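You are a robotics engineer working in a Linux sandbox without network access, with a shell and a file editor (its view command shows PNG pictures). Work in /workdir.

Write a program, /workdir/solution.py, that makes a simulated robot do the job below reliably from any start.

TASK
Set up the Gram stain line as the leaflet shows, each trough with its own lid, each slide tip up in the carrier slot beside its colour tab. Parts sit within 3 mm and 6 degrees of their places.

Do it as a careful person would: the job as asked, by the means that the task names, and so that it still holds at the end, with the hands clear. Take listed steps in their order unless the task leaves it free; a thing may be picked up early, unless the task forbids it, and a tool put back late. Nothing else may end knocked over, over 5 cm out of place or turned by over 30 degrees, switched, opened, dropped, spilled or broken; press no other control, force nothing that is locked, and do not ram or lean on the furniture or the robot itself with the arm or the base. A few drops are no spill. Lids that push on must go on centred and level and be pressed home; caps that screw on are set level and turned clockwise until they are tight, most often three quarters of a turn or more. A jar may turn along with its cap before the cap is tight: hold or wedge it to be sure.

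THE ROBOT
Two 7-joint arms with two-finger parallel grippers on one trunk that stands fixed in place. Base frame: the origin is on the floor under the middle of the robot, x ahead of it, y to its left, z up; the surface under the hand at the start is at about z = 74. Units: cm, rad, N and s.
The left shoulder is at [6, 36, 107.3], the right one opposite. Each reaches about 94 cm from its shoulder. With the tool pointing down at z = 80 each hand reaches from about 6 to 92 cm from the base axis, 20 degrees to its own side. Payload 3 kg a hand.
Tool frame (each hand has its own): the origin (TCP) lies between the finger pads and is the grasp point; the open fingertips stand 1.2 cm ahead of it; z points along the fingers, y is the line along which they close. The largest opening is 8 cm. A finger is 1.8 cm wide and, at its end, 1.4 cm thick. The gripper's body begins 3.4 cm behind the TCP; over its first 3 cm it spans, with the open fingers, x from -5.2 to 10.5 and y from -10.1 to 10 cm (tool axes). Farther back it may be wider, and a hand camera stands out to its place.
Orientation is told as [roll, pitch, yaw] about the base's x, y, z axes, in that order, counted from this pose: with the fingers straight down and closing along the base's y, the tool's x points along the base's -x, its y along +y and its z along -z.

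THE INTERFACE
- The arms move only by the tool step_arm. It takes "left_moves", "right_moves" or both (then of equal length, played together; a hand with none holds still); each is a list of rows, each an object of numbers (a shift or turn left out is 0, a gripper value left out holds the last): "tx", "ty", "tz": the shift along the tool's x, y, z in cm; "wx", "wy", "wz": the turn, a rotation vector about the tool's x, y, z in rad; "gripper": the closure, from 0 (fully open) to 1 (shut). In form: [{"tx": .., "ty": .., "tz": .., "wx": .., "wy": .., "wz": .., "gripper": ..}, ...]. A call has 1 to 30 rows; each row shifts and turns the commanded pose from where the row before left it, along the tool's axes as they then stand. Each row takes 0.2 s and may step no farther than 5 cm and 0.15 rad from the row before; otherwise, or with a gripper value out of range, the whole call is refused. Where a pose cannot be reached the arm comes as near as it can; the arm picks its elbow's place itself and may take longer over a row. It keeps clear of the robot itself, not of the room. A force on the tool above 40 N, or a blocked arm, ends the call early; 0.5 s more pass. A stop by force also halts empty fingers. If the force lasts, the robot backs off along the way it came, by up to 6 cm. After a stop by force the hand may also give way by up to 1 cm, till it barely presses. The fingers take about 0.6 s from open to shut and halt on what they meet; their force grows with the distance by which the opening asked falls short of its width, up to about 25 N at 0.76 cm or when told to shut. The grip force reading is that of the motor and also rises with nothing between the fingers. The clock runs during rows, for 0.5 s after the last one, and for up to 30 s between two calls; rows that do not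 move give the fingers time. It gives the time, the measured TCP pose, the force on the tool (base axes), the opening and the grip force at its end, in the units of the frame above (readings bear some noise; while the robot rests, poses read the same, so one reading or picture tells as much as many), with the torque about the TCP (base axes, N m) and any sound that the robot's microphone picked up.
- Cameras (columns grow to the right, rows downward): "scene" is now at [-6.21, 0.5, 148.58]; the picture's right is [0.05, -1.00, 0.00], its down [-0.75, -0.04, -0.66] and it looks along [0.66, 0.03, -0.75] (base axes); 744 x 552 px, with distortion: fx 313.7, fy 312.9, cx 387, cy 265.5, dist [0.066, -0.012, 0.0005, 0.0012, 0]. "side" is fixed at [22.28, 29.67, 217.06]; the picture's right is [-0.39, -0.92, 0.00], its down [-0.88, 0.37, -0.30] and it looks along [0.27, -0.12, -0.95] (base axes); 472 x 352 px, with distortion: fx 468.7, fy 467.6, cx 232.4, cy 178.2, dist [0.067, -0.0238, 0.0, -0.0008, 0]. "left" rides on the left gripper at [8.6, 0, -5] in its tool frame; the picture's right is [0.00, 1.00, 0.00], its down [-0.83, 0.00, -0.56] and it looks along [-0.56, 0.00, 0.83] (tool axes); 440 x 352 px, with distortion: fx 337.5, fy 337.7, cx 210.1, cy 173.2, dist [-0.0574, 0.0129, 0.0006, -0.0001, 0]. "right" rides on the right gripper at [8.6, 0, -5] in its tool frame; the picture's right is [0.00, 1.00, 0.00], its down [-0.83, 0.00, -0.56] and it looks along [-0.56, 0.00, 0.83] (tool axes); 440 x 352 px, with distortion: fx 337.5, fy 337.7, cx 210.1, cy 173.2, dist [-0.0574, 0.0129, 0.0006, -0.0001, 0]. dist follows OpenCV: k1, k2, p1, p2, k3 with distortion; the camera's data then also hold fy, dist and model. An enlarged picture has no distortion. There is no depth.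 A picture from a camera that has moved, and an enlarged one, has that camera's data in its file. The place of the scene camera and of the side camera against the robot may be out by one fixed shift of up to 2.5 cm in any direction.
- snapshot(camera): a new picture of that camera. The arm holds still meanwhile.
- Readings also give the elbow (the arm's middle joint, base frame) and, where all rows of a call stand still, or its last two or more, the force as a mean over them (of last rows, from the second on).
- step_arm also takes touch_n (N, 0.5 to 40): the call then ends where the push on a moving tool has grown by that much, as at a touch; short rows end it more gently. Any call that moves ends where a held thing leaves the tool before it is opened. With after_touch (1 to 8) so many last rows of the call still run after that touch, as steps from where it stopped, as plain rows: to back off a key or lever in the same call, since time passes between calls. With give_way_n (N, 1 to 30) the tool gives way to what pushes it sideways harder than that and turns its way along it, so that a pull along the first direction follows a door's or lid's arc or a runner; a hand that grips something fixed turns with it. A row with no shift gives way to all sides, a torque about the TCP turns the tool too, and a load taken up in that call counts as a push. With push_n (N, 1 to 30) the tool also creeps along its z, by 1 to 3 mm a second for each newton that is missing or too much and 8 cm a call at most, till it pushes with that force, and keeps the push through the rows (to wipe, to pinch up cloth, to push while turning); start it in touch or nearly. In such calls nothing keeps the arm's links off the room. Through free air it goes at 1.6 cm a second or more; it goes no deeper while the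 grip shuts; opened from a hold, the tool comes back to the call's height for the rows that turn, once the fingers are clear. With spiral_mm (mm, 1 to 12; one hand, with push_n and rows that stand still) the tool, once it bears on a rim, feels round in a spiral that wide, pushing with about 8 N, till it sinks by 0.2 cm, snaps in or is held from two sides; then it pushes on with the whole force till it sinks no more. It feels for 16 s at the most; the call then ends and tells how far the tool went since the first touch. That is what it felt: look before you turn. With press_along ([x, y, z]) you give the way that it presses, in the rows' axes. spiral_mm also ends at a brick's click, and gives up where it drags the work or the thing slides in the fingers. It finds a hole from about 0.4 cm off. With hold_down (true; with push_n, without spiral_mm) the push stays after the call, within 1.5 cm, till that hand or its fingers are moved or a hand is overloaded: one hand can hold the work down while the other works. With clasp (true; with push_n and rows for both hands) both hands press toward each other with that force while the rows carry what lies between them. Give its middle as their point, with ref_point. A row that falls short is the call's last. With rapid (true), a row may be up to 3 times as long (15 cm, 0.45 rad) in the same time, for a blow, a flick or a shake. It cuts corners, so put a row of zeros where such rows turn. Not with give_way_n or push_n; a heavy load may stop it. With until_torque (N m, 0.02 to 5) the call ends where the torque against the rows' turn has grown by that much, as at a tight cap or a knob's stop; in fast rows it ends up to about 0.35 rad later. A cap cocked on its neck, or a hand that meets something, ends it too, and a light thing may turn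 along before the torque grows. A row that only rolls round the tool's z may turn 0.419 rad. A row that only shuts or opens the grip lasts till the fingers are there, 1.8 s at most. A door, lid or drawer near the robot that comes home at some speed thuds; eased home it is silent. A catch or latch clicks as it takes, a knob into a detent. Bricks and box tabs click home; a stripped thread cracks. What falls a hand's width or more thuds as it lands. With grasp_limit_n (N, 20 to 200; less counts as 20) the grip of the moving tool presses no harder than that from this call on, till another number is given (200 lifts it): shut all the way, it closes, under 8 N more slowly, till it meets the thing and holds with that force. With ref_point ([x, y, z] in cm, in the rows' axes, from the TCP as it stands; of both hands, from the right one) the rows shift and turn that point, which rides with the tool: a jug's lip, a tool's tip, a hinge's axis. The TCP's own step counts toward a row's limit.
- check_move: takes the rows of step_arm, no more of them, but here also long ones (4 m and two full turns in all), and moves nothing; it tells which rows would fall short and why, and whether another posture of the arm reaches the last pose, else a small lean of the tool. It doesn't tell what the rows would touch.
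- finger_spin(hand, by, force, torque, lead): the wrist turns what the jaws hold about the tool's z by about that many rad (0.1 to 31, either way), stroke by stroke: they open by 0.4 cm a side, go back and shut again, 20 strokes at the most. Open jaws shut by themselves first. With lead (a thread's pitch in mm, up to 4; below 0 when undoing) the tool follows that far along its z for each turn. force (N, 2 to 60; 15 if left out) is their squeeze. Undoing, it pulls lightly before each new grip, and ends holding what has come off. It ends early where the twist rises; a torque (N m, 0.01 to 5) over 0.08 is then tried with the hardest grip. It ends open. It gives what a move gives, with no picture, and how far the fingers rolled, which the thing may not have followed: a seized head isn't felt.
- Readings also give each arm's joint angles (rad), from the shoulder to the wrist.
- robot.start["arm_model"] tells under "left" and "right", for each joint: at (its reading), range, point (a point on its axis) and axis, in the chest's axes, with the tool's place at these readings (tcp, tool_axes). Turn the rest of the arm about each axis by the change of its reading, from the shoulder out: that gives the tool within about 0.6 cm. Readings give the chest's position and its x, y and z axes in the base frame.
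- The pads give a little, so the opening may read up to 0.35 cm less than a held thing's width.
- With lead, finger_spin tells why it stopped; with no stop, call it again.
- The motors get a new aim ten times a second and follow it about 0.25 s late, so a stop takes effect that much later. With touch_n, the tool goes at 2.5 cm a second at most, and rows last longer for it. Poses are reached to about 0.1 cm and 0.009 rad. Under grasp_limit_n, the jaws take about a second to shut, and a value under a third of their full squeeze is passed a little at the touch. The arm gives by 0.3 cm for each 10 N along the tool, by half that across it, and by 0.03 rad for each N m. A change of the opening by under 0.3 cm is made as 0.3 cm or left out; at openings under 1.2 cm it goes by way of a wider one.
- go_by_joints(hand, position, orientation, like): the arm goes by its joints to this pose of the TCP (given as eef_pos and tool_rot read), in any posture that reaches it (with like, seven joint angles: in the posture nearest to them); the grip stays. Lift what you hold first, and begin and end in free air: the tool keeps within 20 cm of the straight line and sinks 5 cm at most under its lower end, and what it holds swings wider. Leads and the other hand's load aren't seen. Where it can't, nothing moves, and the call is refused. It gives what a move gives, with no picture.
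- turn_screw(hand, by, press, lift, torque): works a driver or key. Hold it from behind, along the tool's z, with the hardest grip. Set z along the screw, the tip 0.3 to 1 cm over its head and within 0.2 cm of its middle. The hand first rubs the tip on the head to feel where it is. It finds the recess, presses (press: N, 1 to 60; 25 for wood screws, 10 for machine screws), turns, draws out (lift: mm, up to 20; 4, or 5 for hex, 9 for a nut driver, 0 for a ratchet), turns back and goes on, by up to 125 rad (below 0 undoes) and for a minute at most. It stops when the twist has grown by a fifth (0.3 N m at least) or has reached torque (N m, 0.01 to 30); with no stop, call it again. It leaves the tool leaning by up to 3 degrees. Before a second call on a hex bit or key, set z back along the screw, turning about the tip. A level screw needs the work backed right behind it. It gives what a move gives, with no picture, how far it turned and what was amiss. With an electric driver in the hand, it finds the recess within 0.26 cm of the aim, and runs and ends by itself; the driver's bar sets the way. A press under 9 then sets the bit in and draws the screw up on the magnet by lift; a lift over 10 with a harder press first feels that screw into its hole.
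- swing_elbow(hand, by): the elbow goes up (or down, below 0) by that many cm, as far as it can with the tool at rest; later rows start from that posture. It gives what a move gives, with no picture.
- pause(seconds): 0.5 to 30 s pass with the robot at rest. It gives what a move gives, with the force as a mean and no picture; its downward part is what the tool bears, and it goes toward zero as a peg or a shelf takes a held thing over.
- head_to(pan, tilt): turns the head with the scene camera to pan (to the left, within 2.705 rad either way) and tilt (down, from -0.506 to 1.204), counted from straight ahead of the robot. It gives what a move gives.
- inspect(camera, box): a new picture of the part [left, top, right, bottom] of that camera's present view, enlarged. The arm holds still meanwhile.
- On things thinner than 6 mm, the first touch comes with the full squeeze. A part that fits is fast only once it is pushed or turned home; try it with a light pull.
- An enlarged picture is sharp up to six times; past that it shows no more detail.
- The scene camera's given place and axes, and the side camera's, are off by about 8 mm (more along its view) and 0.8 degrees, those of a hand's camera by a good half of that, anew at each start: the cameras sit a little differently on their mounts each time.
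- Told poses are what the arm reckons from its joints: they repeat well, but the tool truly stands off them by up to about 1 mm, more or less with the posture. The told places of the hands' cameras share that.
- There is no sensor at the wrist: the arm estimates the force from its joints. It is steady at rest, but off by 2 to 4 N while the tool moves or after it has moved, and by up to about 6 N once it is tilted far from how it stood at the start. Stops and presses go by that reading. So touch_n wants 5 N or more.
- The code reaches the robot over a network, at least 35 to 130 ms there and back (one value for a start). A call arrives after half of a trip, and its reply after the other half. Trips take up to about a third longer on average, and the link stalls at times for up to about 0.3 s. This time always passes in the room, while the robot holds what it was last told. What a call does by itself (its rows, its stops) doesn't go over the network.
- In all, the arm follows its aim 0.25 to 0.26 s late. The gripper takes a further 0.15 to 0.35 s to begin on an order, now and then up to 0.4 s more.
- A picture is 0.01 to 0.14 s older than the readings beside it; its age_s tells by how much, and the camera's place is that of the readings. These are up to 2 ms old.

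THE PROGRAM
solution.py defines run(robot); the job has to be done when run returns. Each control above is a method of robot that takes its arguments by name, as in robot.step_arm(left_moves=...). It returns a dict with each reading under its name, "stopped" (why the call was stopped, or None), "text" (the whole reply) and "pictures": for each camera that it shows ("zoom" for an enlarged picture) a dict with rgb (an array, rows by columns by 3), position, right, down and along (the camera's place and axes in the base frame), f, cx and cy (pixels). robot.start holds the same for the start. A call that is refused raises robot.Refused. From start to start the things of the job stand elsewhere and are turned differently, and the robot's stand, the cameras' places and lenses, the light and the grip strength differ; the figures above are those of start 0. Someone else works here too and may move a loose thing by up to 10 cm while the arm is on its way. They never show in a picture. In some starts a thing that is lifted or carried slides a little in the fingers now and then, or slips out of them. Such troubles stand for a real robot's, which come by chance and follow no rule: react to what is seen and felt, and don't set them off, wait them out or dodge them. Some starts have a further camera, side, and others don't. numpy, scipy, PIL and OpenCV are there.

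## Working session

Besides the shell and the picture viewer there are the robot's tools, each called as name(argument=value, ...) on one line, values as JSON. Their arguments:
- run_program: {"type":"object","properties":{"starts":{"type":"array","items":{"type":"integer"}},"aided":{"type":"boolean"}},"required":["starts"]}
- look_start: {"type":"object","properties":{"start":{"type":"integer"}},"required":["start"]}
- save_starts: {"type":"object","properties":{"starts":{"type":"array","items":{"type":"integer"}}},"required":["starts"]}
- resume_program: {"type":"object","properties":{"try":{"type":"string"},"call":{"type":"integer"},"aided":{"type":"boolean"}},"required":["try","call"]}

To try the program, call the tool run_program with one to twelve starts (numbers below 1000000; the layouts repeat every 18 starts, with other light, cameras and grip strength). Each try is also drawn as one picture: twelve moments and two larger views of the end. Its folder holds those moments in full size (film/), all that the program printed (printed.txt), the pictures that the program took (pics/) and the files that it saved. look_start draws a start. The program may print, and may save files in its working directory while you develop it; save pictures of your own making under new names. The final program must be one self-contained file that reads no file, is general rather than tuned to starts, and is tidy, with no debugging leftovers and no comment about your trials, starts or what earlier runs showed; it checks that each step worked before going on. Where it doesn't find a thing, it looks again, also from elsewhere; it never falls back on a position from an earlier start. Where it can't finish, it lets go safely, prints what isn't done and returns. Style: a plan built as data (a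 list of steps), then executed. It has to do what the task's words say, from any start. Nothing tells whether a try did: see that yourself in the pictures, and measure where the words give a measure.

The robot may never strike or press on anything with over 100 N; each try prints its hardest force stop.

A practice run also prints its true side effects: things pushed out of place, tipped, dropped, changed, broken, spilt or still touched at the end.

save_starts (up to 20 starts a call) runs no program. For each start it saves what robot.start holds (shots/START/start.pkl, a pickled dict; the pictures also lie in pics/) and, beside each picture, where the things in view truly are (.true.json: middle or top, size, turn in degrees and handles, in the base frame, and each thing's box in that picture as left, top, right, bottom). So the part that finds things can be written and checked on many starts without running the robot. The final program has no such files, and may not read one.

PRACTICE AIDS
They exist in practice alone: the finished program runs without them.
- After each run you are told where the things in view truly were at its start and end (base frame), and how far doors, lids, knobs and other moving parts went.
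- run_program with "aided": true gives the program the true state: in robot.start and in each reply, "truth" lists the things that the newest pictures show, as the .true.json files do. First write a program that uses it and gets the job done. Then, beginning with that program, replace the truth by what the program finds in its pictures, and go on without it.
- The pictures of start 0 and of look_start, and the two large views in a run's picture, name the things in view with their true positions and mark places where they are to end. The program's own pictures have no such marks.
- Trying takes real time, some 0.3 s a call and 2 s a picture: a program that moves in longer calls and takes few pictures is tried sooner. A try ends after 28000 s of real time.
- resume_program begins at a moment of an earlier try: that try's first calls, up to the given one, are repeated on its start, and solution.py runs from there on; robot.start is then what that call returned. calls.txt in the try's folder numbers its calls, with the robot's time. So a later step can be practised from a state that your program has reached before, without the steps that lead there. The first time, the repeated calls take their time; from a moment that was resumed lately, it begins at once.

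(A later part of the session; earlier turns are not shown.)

View /workdir/runs/030_start80/film.png

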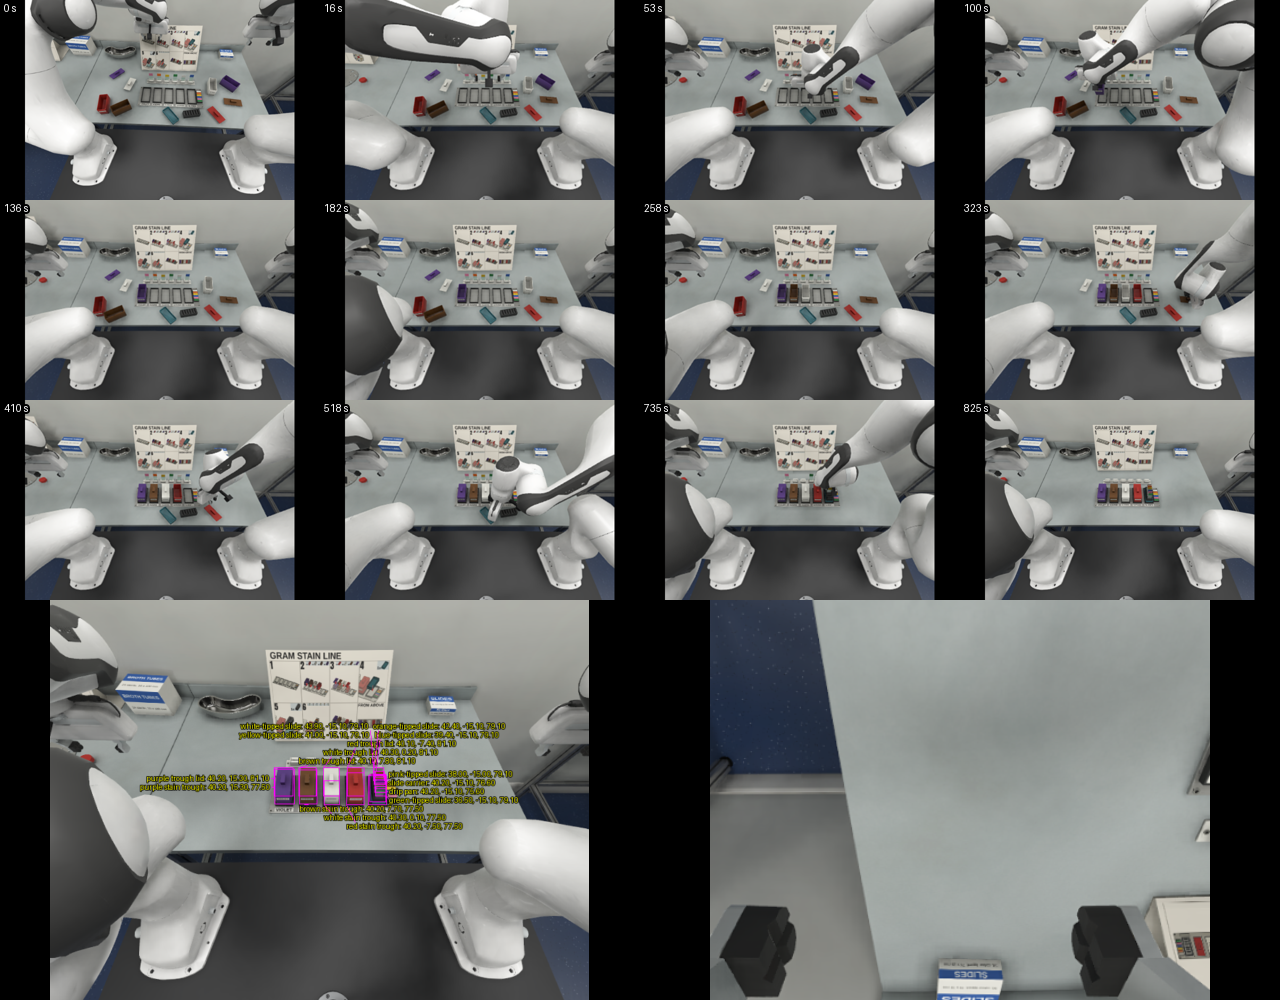

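```bash
cd /workdir; awk '{printf "%s:%s:%s ", $1,$2,substr($4,1,4)}' runs/030_start80/calls.txt | sed 's/:step/s/g; s/:snap/P/g; s/:chec/c/g; s/:swin/w/g; s/:insp/Z/g' | cut -c1-4200; echo; ls runs/030_start80/pics | grep png | tr '\n' ' ' | sed 's/.png//g' | cut -c1-1800
```

```text
1:3.6s 2:4.7w 3:6.9s 4:8.1:head 5:8.2P 6:8.8Z 7:10.9:head 8:11.0P 9:11.1c 10:14.8s 11:16.1w 12:16.2P 13:16.7c 14:19.2s 15:19.3P 16:19.5c 17:22.1s 18:22.2P 19:22.3c 20:25.6s 21:25.7P 22:25.8c 23:28.9s 24:29.0P 25:36.1s 26:36.3c 27:39.9s 28:41.2w 29:41.4P 30:41.6c 31:43.8s 32:43.9P 33:44.0c 34:47.3s 35:47.4P 36:47.5c 37:50.8s 38:50.9P 39:51.0c 40:53.0s 41:53.1P 42:59.6s 43:60.7w 44:60.8Z 45:61.5Z 46:62.5Z 47:63.3Z 48:63.5Z 49:63.6Z 50:83.5c 51:86.1s 52:86.5c 53:86.6P 54:91.8s 55:93.6s 56:93.7P 57:99.8s 58:99.9P 59:104.5s 60:104.5P 61:108.5s 62:109.8s 63:111.8s 64:111.9P 65:118.4s 66:119.8w 67:120.0c 68:120.4c 69:120.6c 70:120.9c 71:123.9s 72:124.2c 73:124.3P 74:128.4s 75:129.4s 76:131.4s 77:134.5s 78:134.6Z 79:135.9c 80:136.0c 81:142.3s 82:142.4P 83:142.5c 84:142.7c 85:148.4s 86:149.3w 87:149.4P 88:149.6c 89:149.7c 90:149.8c 91:149.9c 92:150.0c 93:150.1c 94:158.7c 95:159.0c 96:159.2c 97:159.5c 98:159.7c 99:159.9c 100:160.2c 101:160.6c 102:160.8c 103:161.0c 104:161.2c 105:161.6c 106:161.8c 107:162.1c 108:162.3c 109:162.5c 110:162.8c 111:163.2c 112:163.4c 113:163.7c 114:163.9c 115:164.2c 116:164.5c 117:164.9c 118:165.2c 119:165.4c 120:165.6c 121:165.8c 122:166.0c 123:166.3c 124:172.5s 125:174.5w 126:174.6Z 127:178.1c 128:178.8c 129:179.6c 130:180.5c 131:181.3c 132:181.9c 133:182.7c 134:183.4c 135:184.1c 136:184.4c 137:184.6c 138:184.8c 139:185.1c 140:186.0c 141:186.2c 142:186.4c 143:186.6c 144:186.8c 145:187.1c 146:187.2c 147:187.5c 148:187.7c 149:188.5c 150:188.7c 151:188.9c 152:189.0c 153:189.2c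 154:189.5c 155:189.7c 156:189.9c 157:190.9c 158:191.2c 159:191.4c 160:191.7c 161:191.9c 162:192.2c 163:192.4c 164:192.9c 165:193.1c 166:193.3c 167:193.5c 168:193.9c 169:194.2c 170:194.4c 171:194.8c 172:195.0c 173:195.3c 174:195.7c 175:195.9c 176:196.1c 177:196.4c 178:196.6c 179:196.9c 180:200.3s 181:202.1w 182:202.3c 183:202.4P 184:206.8s 185:208.6s 186:208.7P 187:213.1s 188:213.2P 189:216.6s 190:216.7P 191:220.3s 192:221.3s 193:223.3s 194:223.4P 195:228.8s 196:229.0c 197:231.7s 198:231.8c 199:231.9P 200:236.2s 201:238.0s 202:238.1P 203:242.3s 204:242.4P 205:245.4s 206:245.5P 207:249.4s 208:250.6s 209:252.8s 210:252.9P 211:257.9s 212:258.5c 213:260.7s 214:261.1c 215:261.2P 216:265.6s 217:267.5s 218:267.6P 219:273.1s 220:273.2P 221:276.8s 222:276.9P 223:281.1s 224:282.1s 225:284.1s 226:284.2P 227:285.6c 228:289.1s 229:289.6c 230:289.8P 231:294.0s 232:295.3s 233:295.4P 234:299.8s 235:299.9P 236:301.5s 237:301.6P 238:305.3s 239:306.7s 240:308.7s 241:308.8P 242:313.8s 243:314.3c 244:317.9s 245:318.4c 246:318.5P 247:322.8s 248:324.0s 249:324.1P 250:329.8s 251:329.9P 252:331.5s 253:331.6P 254:335.4s 255:336.6s 256:338.6s 257:338.7P 258:345.1s 259:346.4w 260:346.8c 261:351.0s 262:351.5c 263:351.6P 264:356.1s 265:357.8s 266:357.9P 267:362.4s 268:362.5P 269:364.4s 270:364.6P 271:368.7s 272:369.7s 273:371.7s 274:371.8P 275:374.0c 276:378.7s 277:378.8P 278:378.9c 279:382.4s 280:382.5P 281:382.8c 282:386.5s 283:386.6P 284:386.8c 285:390.2s 286:390.3P 287:404.6s 288:404.9c 289:405.3c 290:405.6c 291:406.5c 292:409.7s 293:410.3c 294:410.4P 295:415.0s 296:416.2s 297:416.3P 298:420.6s 299:420.7P 300:422.3s 301:422.4P 302:426.1s 303:427.3s 304:429.3s 305:429.4P 306:438.9s 307:439.9w 308:440.4c 309:441.4c 310:446.1s 311:447.0w 312:447.5c 313:452.3c 314:453.5c 315:453.9c 316:456.8s 317:458.7s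 318:462.3:go_b 319:462.8c 320:463.6c 321:464.0c 322:464.7c 323:469.7s 324:471.3w 325:471.9c 326:472.0P 327:476.3s 328:477.3s 329:477.4P 330:481.3s 331:481.5P 332:483.8w 333:486.4s 334:486.5P 335:491.4s 336:493.0s 337:494.2s 338:496.2s 339:500.4s 340:501.6w 341:502.5s 342:508.0:go_b 343:508.1Z 344:508.6c 345:512.9s 346:514.6w 347:514.7P 348:514.9c 349:518.3s 350:520.0w 351:520.1P 352:520.3c 353:524.1s 354:524.2P 355:524.3c 356:527.8s 357:527.9P 358:555.2s 359:556.8s 360:558.0w 361:558.4c 362:559.8c 363:564.3s 364:566.0w 365:566.5c 366:566.6P 367:571.9s 368:573.1s 369:573.2P 370:577.0s 371:577.1P 372:581.9s 373:582.1P 374:586.4s 375:587.4s 376:589.5s 377:589.6P 378:601.5c 379:603.2s 380:604.4w 381:604.8c 382:604.9P 383:609.5s 384:611.2s 385:611.3P 386:616.1s 387:616.2P 388:617.5s 389:617.6P 390:622.5s 391:624.0s 392:626.1s 393:626.2P 394:627.5c 395:627.6c 396:627.7c 

000_left 000_right 000_scene 000_side 006_scene 007_zoom 009_scene 014_left 017_left 021_left 024_left 028_left 035_right 038_right 042_right 045_right 049_right 053_zoom 054_zoom 055_zoom 056_zoom 057_zoom 058_zoom 063_right 067_right 070_right 072_right 077_right 087_left 093_zoom 098_left 104_left 145_zoom 205_left 208_left 211_left 213_left 217_left 223_right 226_right 229_right 231_right 235_right 241_left 244_left 247_left 249_left 253_left 258_left 261_left 263_left 265_left 270_left 275_right 279_right 281_right 283_right 287_right 294_left 297_left 299_left 302_left 306_left 309_left 312_left 316_left 319_left 328_right 331_right 333_right 335_right 339_right 362_left 365_left 367_left 370_left 380_zoom 384_right 389_right 392_right 395_right 405_left 408_left 410_left 412_left 417_left 422_left 425_left 427_left 430_left 434_left 445_right 448_right 453_right 456_right 458_right 460_right 464_right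 468_right 472_right 474_right 476_right 480_right 484_right 487_right 489_right 491_right 496_right 500_right 503_right 505_right 507_right 511_right 516_right 520_right 522_right 524_right 528_right 532_right 535_right 537_right 539_right 544_right 547_zoom 
```

```bash
cd /workdir && ./py -c "
import cv2,numpy as np
ns=['087_left','093_zoom','205_left','208_left','362_left','365_left','367_left','370_left']
ims=[]
for n in ns:
    im=cv2.imread('runs/030_start80/pics/%s.png'%n); im=cv2.resize(im,(440,352)); cv2.putText(im,n,(5,20),0,0.6,(0,255,255),2); ims.append(im)
cv2.imwrite('tmp/m0.png',np.vstack([np.hstack(ims[:4]),np.hstack(ims[4:])]))
"
```

```text
(no output)
```

View /workdir/tmp/m0.png

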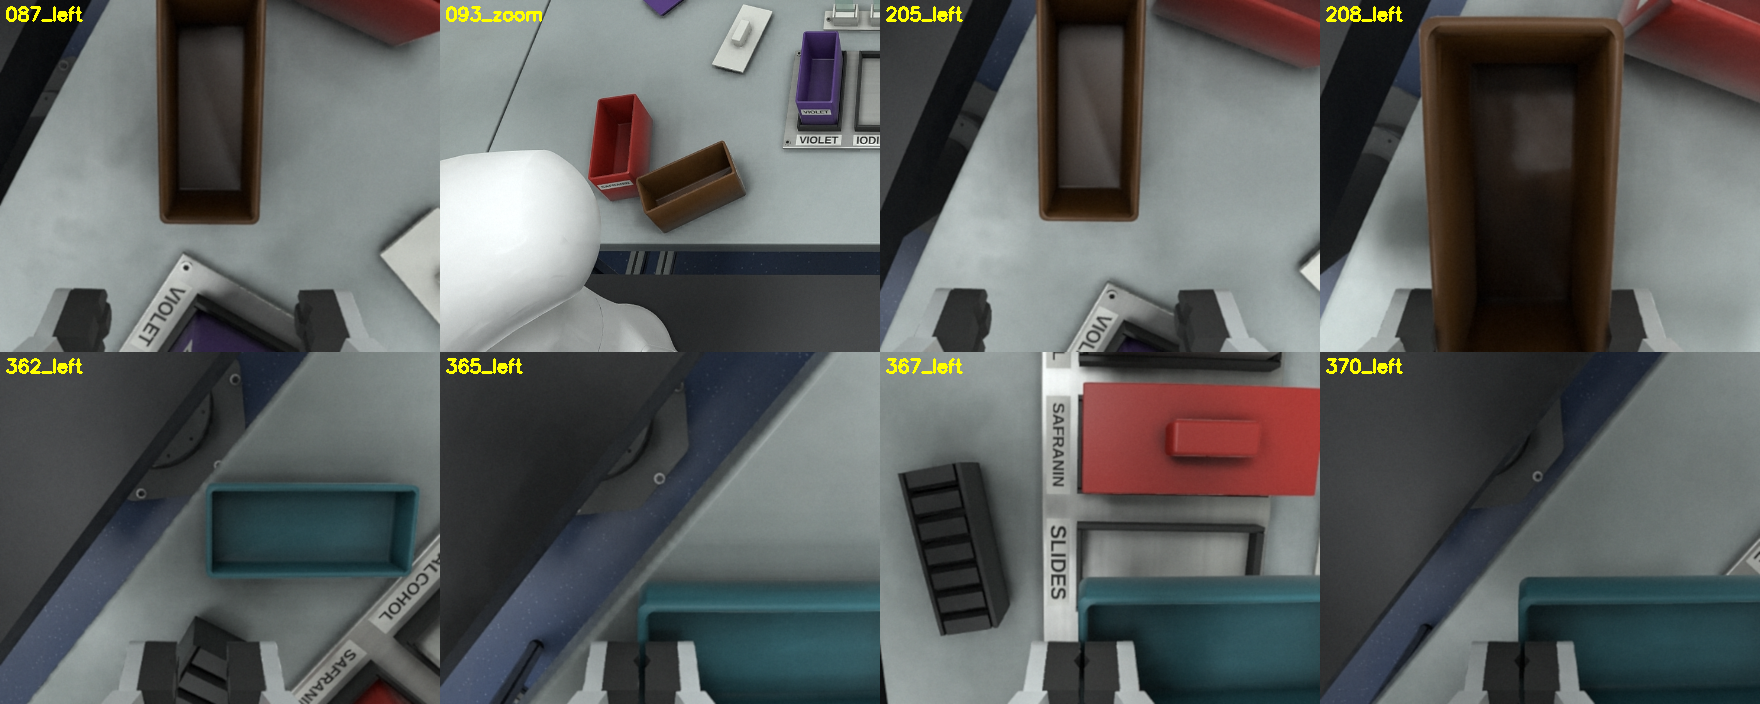

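run_program(starts=[92,93,94,95,96,97,98,99,100,101,102,103])

```text
start 92: the program ran to its end; ended at 641 s after 331 calls; force stops 0; side effects: none; picture: runs/031_start92/film.png
truly, at the start (base frame, cm): purple stain trough middle [76.1, -40.6, 77.0], turned -20.0 degrees; purple trough lid middle [69.9, 35.4, 75.3], turned 86.0 degrees; brown stain trough middle [53.2, 25.0, 77.0], turned -94.0 degrees; brown trough lid middle [58.2, -43.9, 75.3], turned -114.0 degrees; white stain trough middle [61.9, -31.2, 77.0], turned -106.0 degrees; white trough lid middle [68.9, 26.5, 75.3], turned -86.0 degrees; red stain trough middle [48.7, 39.8, 77.0], turned 132.0 degrees; red trough lid middle [47.5, -28.5, 75.3], turned 37.0 degrees; drip pan middle [46.1, 3.1, 75.1], turned 168.0 degrees; slide carrier middle [44.8, -13.1, 75.7], turned -1.0 degrees; green-tipped slide middle [72.5, -3.8, 78.6], turned -90.0 degrees; pink-tipped slide middle [72.5, 13.0, 78.6], turned -90.0 degrees; blue-tipped slide middle [72.6, -15.0, 78.6], turned -90.0 degrees; yellow-tipped slide middle [72.3, 1.8, 78.6], turned -90.0 degrees; orange-tipped slide middle [72.5, 7.4, 78.6], turned -90.0 degrees; white-tipped slide middle [72.3, -9.4, 78.6], turned -90.0 degrees
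truly, at the end (base frame, cm): purple stain trough middle [60.2, 15.4, 77.5], turned -90.0 degrees; purple trough lid middle [60.2, 15.3, 81.1], turned 90.0 degrees; brown stain trough middle [60.2, 7.7, 77.5], turned -90.0 degrees; brown trough lid middle [60.1, 7.8, 81.1], turned -90.0 degrees; white stain trough middle [60.2, 0.1, 77.5], turned -90.0 degrees; white trough lid middle [60.2, 0.1, 81.1], turned -90.0 degrees; red stain trough middle [60.2, -7.4, 77.5], turned 90.0 degrees; red trough lid middle [60.2, -7.4, 81.1], turned -90.0 degrees; drip pan middle [60.2, -15.0, 75.6], turned 90.0 degrees; slide carrier middle [60.1, -15.0, 76.6], turned -91.0 degrees; green-tipped slide middle [56.4, -15.0, 79.1], turned -90.0 degrees; pink-tipped slide middle [57.9, -15.0, 79.1], turned -91.0 degrees; blue-tipped slide middle [59.4, -15.1, 79.1], turned -90.0 degrees; yellow-tipped slide middle [60.9, -15.1, 79.1], turned -91.0 degrees; orange-tipped slide middle [62.4, -15.1, 79.1], turned -90.0 degrees; white-tipped slide middle [63.9, -15.1, 79.1], turned -90.0 degrees
white trough: the hand met something on its way down
The stain line is set up.

start 93: the program ran to its end; ended at 588 s after 325 calls; force stops 0; side effects: none; picture: runs/031_start93/film.png
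truly, at the start (base frame, cm): purple stain trough middle [67.3, -43.8, 77.0], turned -139.0 degrees; purple trough lid middle [73.4, 23.8, 75.3], turned 180.0 degrees; brown stain trough middle [43.8, 20.3, 77.0], turned -86.0 degrees; brown trough lid middle [51.5, -45.9, 75.3], turned -142.0 degrees; white stain trough middle [64.8, -31.1, 77.0], turned -88.0 degrees; white trough lid middle [61.6, 18.9, 75.3], turned -83.0 degrees; red stain trough middle [53.3, 31.4, 77.0], turned -34.0 degrees; red trough lid middle [50.8, -29.9, 75.3], turned -82.0 degrees; drip pan middle [39.6, 6.8, 75.1], turned -1.0 degrees; slide carrier middle [40.9, -18.1, 75.7], turned -33.0 degrees; green-tipped slide middle [67.5, -8.8, 78.6], turned -90.0 degrees; pink-tipped slide middle [67.5, 8.0, 78.6], turned -90.0 degrees; blue-tipped slide middle [67.5, -20.0, 78.6], turned -90.0 degrees; yellow-tipped slide middle [67.3, -3.2, 78.6], turned -90.0 degrees; orange-tipped slide middle [67.5, 2.4, 78.6], turned -90.0 degrees; white-tipped slide middle [67.3, -14.4, 78.6], turned -90.0 degrees
truly, at the end (base frame, cm): purple stain trough middle [55.2, 10.3, 77.5], turned -90.0 degrees; purple trough lid middle [55.2, 10.3, 81.1], turned -90.0 degrees; brown stain trough middle [55.2, 2.7, 77.5], turned -90.0 degrees; brown trough lid middle [55.2, 2.8, 81.1], turned -90.0 degrees; white stain trough middle [55.2, -5.0, 77.5], turned -90.0 degrees; white trough lid middle [55.3, -5.0, 81.1], turned -90.0 degrees; red stain trough middle [55.2, -12.5, 77.5], turned 90.0 degrees; red trough lid middle [55.2, -12.4, 81.1], turned -90.0 degrees; drip pan middle [55.2, -20.1, 75.6], turned -90.0 degrees; slide carrier middle [55.1, -20.1, 76.6], turned -90.0 degrees; green-tipped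 slide middle [51.5, -20.1, 79.1], turned -90.0 degrees; pink-tipped slide middle [52.9, -20.2, 79.1], turned -90.0 degrees; blue-tipped slide middle [54.3, -20.1, 79.1], turned -90.0 degrees; yellow-tipped slide middle [55.8, -20.1, 79.1], turned -90.0 degrees; orange-tipped slide middle [57.3, -20.1, 79.1], turned -90.0 degrees; white-tipped slide middle [58.8, -20.1, 79.1], turned -90.0 degrees
The stain line is set up.

start 94: the program ran to its end; ended at 648 s after 344 calls; force stops 0; side effects: none; picture: runs/031_start94/film.png
truly, at the start (base frame, cm): purple stain trough middle [69.7, -44.6, 77.0], turned -105.0 degrees; purple trough lid middle [60.8, 35.0, 75.3], turned 14.0 degrees; brown stain trough middle [48.2, 17.7, 77.0], turned -27.0 degrees; brown trough lid middle [52.2, -42.5, 75.3], turned -94.0 degrees; white stain trough middle [68.2, -33.0, 77.0], turned -91.0 degrees; white trough lid middle [69.5, 18.4, 75.3], turned -86.0 degrees; red stain trough middle [48.0, 31.2, 77.0], turned -179.0 degrees; red trough lid middle [52.0, -32.7, 75.3], turned -95.0 degrees; drip pan middle [46.1, 3.1, 75.1], turned 104.0 degrees; slide carrier middle [47.0, -22.4, 75.7], turned -5.0 degrees; green-tipped slide middle [72.6, -8.8, 78.6], turned -90.0 degrees; pink-tipped slide middle [72.5, 8.0, 78.6], turned -90.0 degrees; blue-tipped slide middle [72.6, -20.0, 78.6], turned -90.0 degrees; yellow-tipped slide middle [72.3, -3.2, 78.6], turned -90.0 degrees; orange-tipped slide middle [72.5, 2.4, 78.6], turned -90.0 degrees; white-tipped slide middle [72.3, -14.4, 78.6], turned -90.0 degrees
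truly, at the end (base frame, cm): purple stain trough middle [60.3, 10.4, 77.5], turned -90.0 degrees; purple trough lid middle [60.3, 10.3, 81.1], turned 90.0 degrees; brown stain trough middle [60.2, 2.7, 77.5], turned -90.0 degrees; brown trough lid middle [60.2, 2.7, 81.1], turned -90.0 degrees; white stain trough middle [60.2, -4.9, 77.5], turned -90.0 degrees; white trough lid middle [60.2, -4.9, 81.1], turned -90.0 degrees; red stain trough middle [60.2, -12.5, 77.5], turned -90.0 degrees; red trough lid middle [60.2, -12.4, 81.1], turned -90.0 degrees; drip pan middle [60.2, -20.1, 75.6], turned 90.0 degrees; slide carrier middle [60.2, -20.1, 76.6], turned -90.0 degrees; green-tipped slide middle [56.5, -20.1, 79.1], turned -90.0 degrees; pink-tipped slide middle [57.9, -20.2, 79.1], turned -89.0 degrees; blue-tipped slide middle [59.5, -20.1, 79.1], turned -90.0 degrees; yellow-tipped slide middle [60.9, -20.1, 79.1], turned -90.0 degrees; orange-tipped slide middle [62.5, -20.1, 79.1], turned -90.0 degrees; white-tipped slide middle [63.9, -20.1, 79.1], turned -89.0 degrees
red trough: it slipped out of the left hand
The stain line is set up.

start 95: the program ran to its end; ended at 619 s after 320 calls; force stops 0; side effects: none; picture: runs/031_start95/film.png
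truly, at the start (base frame, cm): purple stain trough middle [75.6, -47.7, 77.0], turned -104.0 degrees; purple trough lid middle [81.9, 39.9, 75.3], turned -57.0 degrees; brown stain trough middle [54.2, 24.9, 77.0], turned 51.0 degrees; brown trough lid middle [57.5, -47.9, 75.3], turned -1.0 degrees; white stain trough middle [71.5, -36.1, 77.0], turned -77.0 degrees; white trough lid middle [72.5, 20.6, 75.3], turned -103.0 degrees; red stain trough middle [56.5, 42.3, 77.0], turned -35.0 degrees; red trough lid middle [51.2, -33.3, 75.3], turned -159.0 degrees; drip pan middle [50.9, 10.4, 75.1], turned 15.0 degrees; slide carrier middle [51.9, -7.6, 75.7], turned 1.0 degrees; green-tipped slide middle [77.6, -8.8, 78.6], turned -90.0 degrees; pink-tipped slide middle [77.5, 8.0, 78.6], turned -90.0 degrees; blue-tipped slide middle [77.6, -20.0, 78.6], turned -90.0 degrees; yellow-tipped slide middle [77.3, -3.2, 78.6], turned -90.0 degrees; orange-tipped slide middle [77.5, 2.4, 78.6], turned -90.0 degrees; white-tipped slide middle [77.3, -14.4, 78.6], turned -90.0 degrees
truly, at the end (base frame, cm): purple stain trough middle [65.2, 10.4, 77.5], turned -90.0 degrees; purple trough lid middle [65.2, 10.3, 81.1], turned -90.0 degrees; brown stain trough middle [65.2, 2.7, 77.5], turned 91.0 degrees; brown trough lid middle [65.2, 2.7, 81.1], turned -90.0 degrees; white stain trough middle [65.2, -4.9, 77.5], turned -90.0 degrees; white trough lid middle [65.2, -4.9, 81.1], turned -90.0 degrees; red stain trough middle [65.2, -12.4, 77.5], turned -90.0 degrees; red trough lid middle [65.2, -12.4, 81.1], turned 90.0 degrees; drip pan middle [65.2, -20.1, 75.6], turned 90.0 degrees; slide carrier middle [65.1, -20.1, 76.6], turned -90.0 degrees; green-tipped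 slide middle [61.4, -20.1, 79.1], turned -90.0 degrees; pink-tipped slide middle [62.8, -20.1, 79.1], turned -91.0 degrees; blue-tipped slide middle [64.4, -20.1, 79.1], turned -90.0 degrees; yellow-tipped slide middle [65.8, -20.1, 79.1], turned -90.0 degrees; orange-tipped slide middle [67.4, -20.2, 79.1], turned -90.0 degrees; white-tipped slide middle [68.9, -20.1, 79.1], turned -90.0 degrees
The stain line is set up.

start 96: the program ran to its end; ended at 1791 s after 741 calls; force stops 0; side effects: none; picture: runs/031_start96/film.png
truly, at the start (base frame, cm): purple stain trough middle [78.1, -32.7, 77.0], turned 65.0 degrees; purple trough lid middle [84.1, 47.6, 75.3], turned 116.0 degrees; brown stain trough middle [59.0, 34.4, 77.0], turned -82.0 degrees; brown trough lid middle [62.3, -28.6, 75.3], turned -87.0 degrees; white stain trough middle [76.9, -21.2, 77.0], turned -74.0 degrees; white trough lid middle [81.4, 34.5, 75.3], turned 33.0 degrees; red stain trough middle [60.5, 45.8, 77.0], turned -180.0 degrees; red trough lid middle [58.8, -19.0, 75.3], turned -118.0 degrees; drip pan middle [54.2, 14.7, 75.1], turned 0.0 degrees; slide carrier middle [55.7, -3.5, 75.7], turned 7.0 degrees; green-tipped slide middle [82.5, 6.2, 78.6], turned -90.0 degrees; pink-tipped slide middle [82.5, 23.0, 78.6], turned -90.0 degrees; blue-tipped slide middle [82.5, -5.0, 78.6], turned -90.0 degrees; yellow-tipped slide middle [82.2, 11.8, 78.6], turned -90.0 degrees; orange-tipped slide middle [82.5, 17.4, 78.6], turned -90.0 degrees; white-tipped slide middle [82.3, 0.6, 78.6], turned -90.0 degrees
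truly, at the end (base frame, cm): purple stain trough middle [70.1, 25.3, 77.5], turned 90.0 degrees; purple trough lid middle [70.1, 25.3, 81.1], turned 90.0 degrees; brown stain trough middle [70.1, 17.7, 77.5], turned -90.0 degrees; brown trough lid middle [60.8, -10.8, 75.6], turned 93.0 degrees; white stain trough middle [70.2, 10.2, 77.5], turned -90.0 degrees; white trough lid middle [70.1, 10.1, 81.1], turned 90.0 degrees; red stain trough middle [70.2, 2.6, 77.5], turned -90.0 degrees; red trough lid middle [70.2, 2.6, 81.1], turned -90.0 degrees; drip pan middle [70.2, -5.1, 75.6], turned -90.0 degrees; slide carrier middle [70.1, -5.2, 76.6], turned -89.0 degrees; green-tipped slide middle [66.4, -5.2, 79.1], turned -89.0 degrees; pink-tipped slide middle [67.9, -5.1, 79.1], turned -90.0 degrees; blue-tipped slide middle [69.3, -5.1, 79.1], turned -89.0 degrees; yellow-tipped slide middle [70.9, -5.2, 79.1], turned -90.0 degrees; orange-tipped slide middle [72.4, -5.1, 79.1], turned -90.0 degrees; white-tipped slide middle [73.9, -5.0, 79.1], turned -90.0 degrees
brown lid: it slipped out of the right hand
brown lid: it was not found
teal drip pan: it met something above its place
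teal drip pan: it met something above its place
black carrier: it has moved from where it was
black carrier: it has moved from where it was
brown lid: the hand met something on its way down
brown lid: the fingers did not close on it
brown lid: the hand met something on its way down
brown lid: the fingers did not close on it
brown lid: the fingers did not close on it
brown lid: the hand met something on its way down
brown lid: the fingers did not close on it
brown lid: the fingers did not close on it
brown lid: the hand met something on its way down
brown lid: the hand met something on its way down
Not done: brown lid

start 97: the program ran to its end; ended at 602 s after 320 calls; force stops 0; side effects: none; picture: runs/031_start97/film.png
truly, at the start (base frame, cm): purple stain trough middle [65.0, -38.9, 77.0], turned 120.0 degrees; purple trough lid middle [51.6, 42.8, 75.3], turned -7.0 degrees; brown stain trough middle [47.2, 29.6, 77.0], turned -82.0 degrees; brown trough lid middle [42.0, -39.9, 75.3], turned 136.0 degrees; white stain trough middle [57.6, -23.7, 77.0], turned -96.0 degrees; white trough lid middle [60.5, 29.5, 75.3], turned 62.0 degrees; red stain trough middle [37.1, 43.2, 77.0], turned -88.0 degrees; red trough lid middle [38.4, -25.9, 75.3], turned 156.0 degrees; drip pan middle [37.0, 6.4, 75.1], turned 176.0 degrees; slide carrier middle [36.3, -12.6, 75.7], turned 70.0 degrees; green-tipped slide middle [62.5, 1.2, 78.6], turned -90.0 degrees; pink-tipped slide middle [62.5, 18.0, 78.6], turned -90.0 degrees; blue-tipped slide middle [62.6, -10.0, 78.6], turned -90.0 degrees; yellow-tipped slide middle [62.2, 6.8, 78.6], turned -90.0 degrees; orange-tipped slide middle [62.5, 12.4, 78.6], turned -90.0 degrees; white-tipped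 slide middle [62.3, -4.4, 78.6], turned -90.0 degrees
truly, at the end (base frame, cm): purple stain trough middle [50.2, 20.3, 77.5], turned 90.0 degrees; purple trough lid middle [50.2, 20.3, 81.1], turned 90.0 degrees; brown stain trough middle [50.2, 12.7, 77.5], turned -90.0 degrees; brown trough lid middle [50.2, 12.7, 81.1], turned 90.0 degrees; white stain trough middle [50.2, 5.2, 77.5], turned -90.0 degrees; white trough lid middle [50.2, 5.2, 81.1], turned 90.0 degrees; red stain trough middle [50.2, -2.5, 77.5], turned -90.0 degrees; red trough lid middle [50.1, -2.5, 81.1], turned 90.0 degrees; drip pan middle [50.2, -10.0, 75.6], turned 90.0 degrees; slide carrier middle [50.1, -10.1, 76.6], turned 90.0 degrees; green-tipped slide middle [46.5, -10.0, 79.1], turned -90.0 degrees; pink-tipped slide middle [47.9, -10.1, 79.1], turned -89.0 degrees; blue-tipped slide middle [49.4, -10.0, 79.1], turned -90.0 degrees; yellow-tipped slide middle [50.8, -10.1, 79.1], turned -91.0 degrees; orange-tipped slide middle [52.4, -10.0, 79.1], turned -90.0 degrees; white-tipped slide middle [53.9, -10.0, 79.1], turned -91.0 degrees
The stain line is set up.

start 98: the program ran to its end; ended at 600 s after 331 calls; force stops 0; side effects: none; picture: runs/031_start98/film.png
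truly, at the start (base frame, cm): purple stain trough middle [50.4, -41.2, 77.0], turned -45.0 degrees; purple trough lid middle [58.2, 39.2, 75.3], turned 50.0 degrees; brown stain trough middle [28.6, 28.8, 77.0], turned 32.0 degrees; brown trough lid middle [37.1, -41.1, 75.3], turned -5.0 degrees; white stain trough middle [47.4, -28.8, 77.0], turned -98.0 degrees; white trough lid middle [48.8, 27.9, 75.3], turned -105.0 degrees; red stain trough middle [30.6, 39.7, 77.0], turned -80.0 degrees; red trough lid middle [27.8, -28.9, 75.3], turned 124.0 degrees; drip pan middle [25.7, -1.2, 75.1], turned -51.0 degrees; slide carrier middle [27.1, -13.8, 75.7], turned 10.0 degrees; green-tipped slide middle [52.5, -3.8, 78.6], turned -90.0 degrees; pink-tipped slide middle [52.5, 13.0, 78.6], turned -90.0 degrees; blue-tipped slide middle [52.5, -15.0, 78.6], turned -90.0 degrees; yellow-tipped slide middle [52.3, 1.8, 78.6], turned -90.0 degrees; orange-tipped slide middle [52.5, 7.4, 78.6], turned -90.0 degrees; white-tipped slide middle [52.3, -9.4, 78.6], turned -90.0 degrees
truly, at the end (base frame, cm): purple stain trough middle [40.2, 15.3, 77.5], turned -90.0 degrees; purple trough lid middle [40.2, 15.2, 81.1], turned 90.0 degrees; brown stain trough middle [40.2, 7.8, 77.5], turned 90.0 degrees; brown trough lid middle [40.2, 7.8, 81.1], turned -90.0 degrees; white stain trough middle [40.3, 0.1, 77.5], turned -90.0 degrees; white trough lid middle [40.3, 0.1, 81.1], turned -90.0 degrees; red stain trough middle [40.2, -7.5, 77.5], turned -90.0 degrees; red trough lid middle [40.3, -7.6, 81.1], turned 90.0 degrees; drip pan middle [40.2, -15.1, 75.6], turned -91.0 degrees; slide carrier middle [40.2, -15.0, 76.6], turned 90.0 degrees; green-tipped slide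 middle [36.5, -15.1, 79.1], turned -89.0 degrees; pink-tipped slide middle [37.9, -15.0, 79.1], turned -90.0 degrees; blue-tipped slide middle [39.4, -15.0, 79.1], turned -90.0 degrees; yellow-tipped slide middle [40.9, -15.1, 79.1], turned -90.0 degrees; orange-tipped slide middle [42.4, -15.0, 79.1], turned -90.0 degrees; white-tipped slide middle [43.9, -15.0, 79.1], turned -90.0 degrees
The stain line is set up.

start 99: the program ran to its end; ended at 570 s after 309 calls; force stops 0; side effects: none; picture: runs/031_start99/film.png
truly, at the start (base frame, cm): purple stain trough middle [68.6, -29.0, 77.0], turned -65.0 degrees; purple trough lid middle [60.0, 49.5, 75.3], turned -80.0 degrees; brown stain trough middle [47.6, 34.8, 77.0], turned -91.0 degrees; brown trough lid middle [51.3, -25.6, 75.3], turned 50.0 degrees; white stain trough middle [71.1, -16.4, 77.0], turned -20.0 degrees; white trough lid middle [75.2, 34.6, 75.3], turned -84.0 degrees; red stain trough middle [47.0, 46.0, 77.0], turned -30.0 degrees; red trough lid middle [50.8, -15.9, 75.3], turned 95.0 degrees; drip pan middle [46.0, 22.4, 75.1], turned -121.0 degrees; slide carrier middle [48.2, -0.3, 75.7], turned -18.0 degrees; green-tipped slide middle [72.5, 6.2, 78.6], turned -90.0 degrees; pink-tipped slide middle [72.5, 23.0, 78.6], turned -90.0 degrees; blue-tipped slide middle [72.5, -5.0, 78.6], turned -90.0 degrees; yellow-tipped slide middle [72.3, 11.8, 78.6], turned -90.0 degrees; orange-tipped slide middle [72.5, 17.4, 78.6], turned -90.0 degrees; white-tipped slide middle [72.3, 0.6, 78.6], turned -90.0 degrees
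truly, at the end (base frame, cm): purple stain trough middle [60.2, 25.3, 77.5], turned -90.0 degrees; purple trough lid middle [60.2, 25.3, 81.1], turned -90.0 degrees; brown stain trough middle [60.1, 17.7, 77.5], turned -90.0 degrees; brown trough lid middle [60.1, 17.7, 81.1], turned 90.0 degrees; white stain trough middle [60.2, 10.1, 77.5], turned -90.0 degrees; white trough lid middle [60.1, 10.1, 81.1], turned -90.0 degrees; red stain trough middle [60.2, 2.5, 77.5], turned -90.0 degrees; red trough lid middle [60.1, 2.5, 81.1], turned 90.0 degrees; drip pan middle [60.2, -5.1, 75.6], turned -90.0 degrees; slide carrier middle [60.2, -5.1, 76.6], turned -90.0 degrees; green-tipped slide middle [56.5, -5.1, 79.1], turned -90.0 degrees; pink-tipped slide middle [57.9, -5.1, 79.1], turned -90.0 degrees; blue-tipped slide middle [59.4, -5.0, 79.1], turned -89.0 degrees; yellow-tipped slide middle [60.9, -5.0, 79.1], turned -90.0 degrees; orange-tipped slide middle [62.4, -5.1, 79.1], turned -90.0 degrees; white-tipped slide middle [64.0, -5.1, 79.1], turned -90.0 degrees
The stain line is set up.

start 100: the program ran to its end; ended at 595 s after 314 calls; force stops 0; side effects: none; picture: runs/031_start100/film.png
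truly, at the start (base frame, cm): purple stain trough middle [61.0, -47.0, 77.0], turned -117.0 degrees; purple trough lid middle [67.9, 34.7, 75.3], turned 155.0 degrees; brown stain trough middle [50.5, 22.9, 77.0], turned -89.0 degrees; brown trough lid middle [49.4, -45.1, 75.3], turned 167.0 degrees; white stain trough middle [70.7, -33.3, 77.0], turned 12.0 degrees; white trough lid middle [78.2, 16.6, 75.3], turned -94.0 degrees; red stain trough middle [54.1, 41.2, 77.0], turned -138.0 degrees; red trough lid middle [49.7, -28.8, 75.3], turned 47.0 degrees; drip pan middle [47.5, 4.0, 75.1], turned -18.0 degrees; slide carrier middle [47.7, -15.2, 75.7], turned -177.0 degrees; green-tipped slide middle [72.6, -8.8, 78.6], turned -90.0 degrees; pink-tipped slide middle [72.5, 8.0, 78.6], turned -90.0 degrees; blue-tipped slide middle [72.6, -20.0, 78.6], turned -90.0 degrees; yellow-tipped slide middle [72.3, -3.2, 78.6], turned -90.0 degrees; orange-tipped slide middle [72.5, 2.4, 78.6], turned -90.0 degrees; white-tipped slide middle [72.3, -14.4, 78.6], turned -90.0 degrees
truly, at the end (base frame, cm): purple stain trough middle [60.2, 10.3, 77.5], turned -90.0 degrees; purple trough lid middle [60.2, 10.2, 81.1], turned -90.0 degrees; brown stain trough middle [60.2, 2.7, 77.5], turned -89.0 degrees; brown trough lid middle [60.2, 2.7, 81.1], turned 90.0 degrees; white stain trough middle [60.2, -4.9, 77.5], turned -90.0 degrees; white trough lid middle [60.2, -4.9, 81.1], turned -90.0 degrees; red stain trough middle [60.2, -12.5, 77.5], turned -90.0 degrees; red trough lid middle [60.2, -12.5, 81.1], turned 90.0 degrees; drip pan middle [60.2, -20.0, 75.6], turned -90.0 degrees; slide carrier middle [60.1, -20.0, 76.6], turned 90.0 degrees; green-tipped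 slide middle [56.4, -20.1, 79.1], turned -90.0 degrees; pink-tipped slide middle [57.9, -20.1, 79.1], turned -90.0 degrees; blue-tipped slide middle [59.4, -20.0, 79.1], turned -89.0 degrees; yellow-tipped slide middle [60.9, -20.1, 79.1], turned -90.0 degrees; orange-tipped slide middle [62.4, -20.1, 79.1], turned -90.0 degrees; white-tipped slide middle [63.8, -20.0, 79.1], turned -90.0 degrees
The stain line is set up.

start 101: the program ran to its end; ended at 575 s after 314 calls; force stops 0; side effects: none; picture: runs/031_start101/film.png
truly, at the start (base frame, cm): purple stain trough middle [70.9, -35.1, 77.0], turned 98.0 degrees; purple trough lid middle [79.9, 32.5, 75.3], turned -50.0 degrees; brown stain trough middle [52.0, 26.5, 77.0], turned -89.0 degrees; brown trough lid middle [54.0, -36.2, 75.3], turned -55.0 degrees; white stain trough middle [69.5, -25.5, 77.0], turned 121.0 degrees; white trough lid middle [65.7, 27.3, 75.3], turned -109.0 degrees; red stain trough middle [52.2, 37.2, 77.0], turned 45.0 degrees; red trough lid middle [48.3, -24.0, 75.3], turned -106.0 degrees; drip pan middle [46.0, 15.8, 75.1], turned 163.0 degrees; slide carrier middle [45.9, -4.4, 75.7], turned 163.0 degrees; green-tipped slide middle [72.5, -3.8, 78.6], turned -90.0 degrees; pink-tipped slide middle [72.5, 13.0, 78.6], turned -90.0 degrees; blue-tipped slide middle [72.6, -15.0, 78.6], turned -90.0 degrees; yellow-tipped slide middle [72.3, 1.8, 78.6], turned -90.0 degrees; orange-tipped slide middle [72.5, 7.4, 78.6], turned -90.0 degrees; white-tipped slide middle [72.3, -9.4, 78.6], turned -90.0 degrees
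truly, at the end (base frame, cm): purple stain trough middle [60.3, 15.3, 77.5], turned 90.0 degrees; purple trough lid middle [60.2, 15.2, 81.1], turned -90.0 degrees; brown stain trough middle [60.2, 7.7, 77.5], turned -90.0 degrees; brown trough lid middle [60.3, 7.7, 81.1], turned -90.0 degrees; white stain trough middle [60.3, 0.2, 77.5], turned 90.0 degrees; white trough lid middle [60.3, 0.2, 81.1], turned -90.0 degrees; red stain trough middle [60.2, -7.5, 77.5], turned 90.0 degrees; red trough lid middle [60.2, -7.6, 81.1], turned -90.0 degrees; drip pan middle [60.2, -15.0, 75.6], turned 90.0 degrees; slide carrier middle [60.1, -15.1, 76.6], turned 90.0 degrees; green-tipped slide middle [56.4, -15.0, 79.1], turned -90.0 degrees; pink-tipped slide middle [57.8, -15.0, 79.1], turned -89.0 degrees; blue-tipped slide middle [59.4, -15.0, 79.1], turned -90.0 degrees; yellow-tipped slide middle [60.8, -15.0, 79.1], turned -91.0 degrees; orange-tipped slide middle [62.4, -15.1, 79.1], turned -91.0 degrees; white-tipped slide middle [63.9, -15.1, 79.1], turned -91.0 degrees
The stain line is set up.

start 102: the program ran to its end; ended at 656 s after 334 calls; force stops 0; side effects: none; picture: runs/031_start102/film.png
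truly, at the start (base frame, cm): purple stain trough middle [68.6, -50.7, 77.0], turned 3.0 degrees; purple trough lid middle [78.1, 32.2, 75.3], turned 60.0 degrees; brown stain trough middle [49.7, 19.4, 77.0], turned 98.0 degrees; brown trough lid middle [51.5, -52.2, 75.3], turned -140.0 degrees; white stain trough middle [65.6, -34.7, 77.0], turned 38.0 degrees; white trough lid middle [69.3, 17.9, 75.3], turned 60.0 degrees; red stain trough middle [52.3, 36.6, 77.0], turned 158.0 degrees; red trough lid middle [52.2, -33.1, 75.3], turned 81.0 degrees; drip pan middle [47.8, 1.1, 75.1], turned 165.0 degrees; slide carrier middle [44.2, -13.5, 75.7], turned 0.0 degrees; green-tipped slide middle [72.6, -8.8, 78.6], turned -90.0 degrees; pink-tipped slide middle [72.5, 8.0, 78.6], turned -90.0 degrees; blue-tipped slide middle [72.6, -20.0, 78.6], turned -90.0 degrees; yellow-tipped slide middle [72.3, -3.2, 78.6], turned -90.0 degrees; orange-tipped slide middle [72.5, 2.4, 78.6], turned -90.0 degrees; white-tipped slide middle [72.3, -14.4, 78.6], turned -90.0 degrees
truly, at the end (base frame, cm): purple stain trough middle [60.3, 10.3, 77.5], turned -90.0 degrees; purple trough lid middle [60.3, 10.3, 81.1], turned 90.0 degrees; brown stain trough middle [60.2, 2.7, 77.5], turned 90.0 degrees; brown trough lid middle [60.2, 2.8, 81.1], turned -90.0 degrees; white stain trough middle [60.3, -4.8, 77.5], turned -90.0 degrees; white trough lid middle [60.2, -4.8, 81.1], turned 90.0 degrees; red stain trough middle [60.2, -12.5, 77.5], turned -90.0 degrees; red trough lid middle [60.1, -12.5, 81.1], turned 90.0 degrees; drip pan middle [60.3, -20.0, 75.6], turned 90.0 degrees; slide carrier middle [60.2, -20.1, 76.6], turned -90.0 degrees; green-tipped slide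 middle [56.4, -20.1, 79.1], turned -90.0 degrees; pink-tipped slide middle [57.9, -20.2, 79.1], turned -89.0 degrees; blue-tipped slide middle [59.4, -20.2, 79.1], turned -90.0 degrees; yellow-tipped slide middle [60.9, -20.1, 79.1], turned -90.0 degrees; orange-tipped slide middle [62.4, -20.1, 79.1], turned -90.0 degrees; white-tipped slide middle [63.8, -20.1, 79.1], turned -90.0 degrees
purple trough: the fingers did not close on it
The stain line is set up.

start 103: the program ran to its end; ended at 583 s after 312 calls; force stops 0; side effects: none; picture: runs/031_start103/film.png
truly, at the start (base frame, cm): purple stain trough middle [77.4, -46.1, 77.0], turned 130.0 degrees; purple trough lid middle [77.0, 30.7, 75.3], turned -158.0 degrees; brown stain trough middle [53.2, 23.5, 77.0], turned 114.0 degrees; brown trough lid middle [63.5, -39.0, 75.3], turned -172.0 degrees; white stain trough middle [76.2, -31.6, 77.0], turned -30.0 degrees; white trough lid middle [76.2, 19.1, 75.3], turned 73.0 degrees; red stain trough middle [56.2, 40.1, 77.0], turned -107.0 degrees; red trough lid middle [50.8, -28.5, 75.3], turned -131.0 degrees; drip pan middle [50.6, 10.5, 75.1], turned 82.0 degrees; slide carrier middle [50.9, -5.1, 75.7], turned 159.0 degrees; green-tipped slide middle [77.5, -8.8, 78.6], turned -90.0 degrees; pink-tipped slide middle [77.5, 8.0, 78.6], turned -90.0 degrees; blue-tipped slide middle [77.5, -20.0, 78.6], turned -90.0 degrees; yellow-tipped slide middle [77.3, -3.2, 78.6], turned -90.0 degrees; orange-tipped slide middle [77.5, 2.4, 78.6], turned -90.0 degrees; white-tipped slide middle [77.3, -14.4, 78.6], turned -90.0 degrees
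truly, at the end (base frame, cm): purple stain trough middle [65.2, 10.3, 77.5], turned 90.0 degrees; purple trough lid middle [65.2, 10.3, 81.1], turned -89.0 degrees; brown stain trough middle [65.2, 2.7, 77.5], turned 90.0 degrees; brown trough lid middle [65.2, 2.6, 81.1], turned 90.0 degrees; white stain trough middle [65.2, -4.9, 77.5], turned -90.0 degrees; white trough lid middle [65.3, -4.9, 81.1], turned 90.0 degrees; red stain trough middle [65.2, -12.5, 77.5], turned -90.0 degrees; red trough lid middle [65.2, -12.5, 81.1], turned -90.0 degrees; drip pan middle [65.2, -20.1, 75.6], turned 90.0 degrees; slide carrier middle [65.2, -20.0, 76.6], turned 90.0 degrees; green-tipped slide middle [61.5, -20.0, 79.1], turned -90.0 degrees; pink-tipped slide middle [63.0, -20.0, 79.1], turned -90.0 degrees; blue-tipped slide middle [64.4, -20.0, 79.1], turned -90.0 degrees; yellow-tipped slide middle [65.9, -20.1, 79.1], turned -90.0 degrees; orange-tipped slide middle [67.4, -20.0, 79.1], turned -90.0 degrees; white-tipped slide middle [69.0, -20.0, 79.1], turned -90.0 degrees
The stain line is set up.
```

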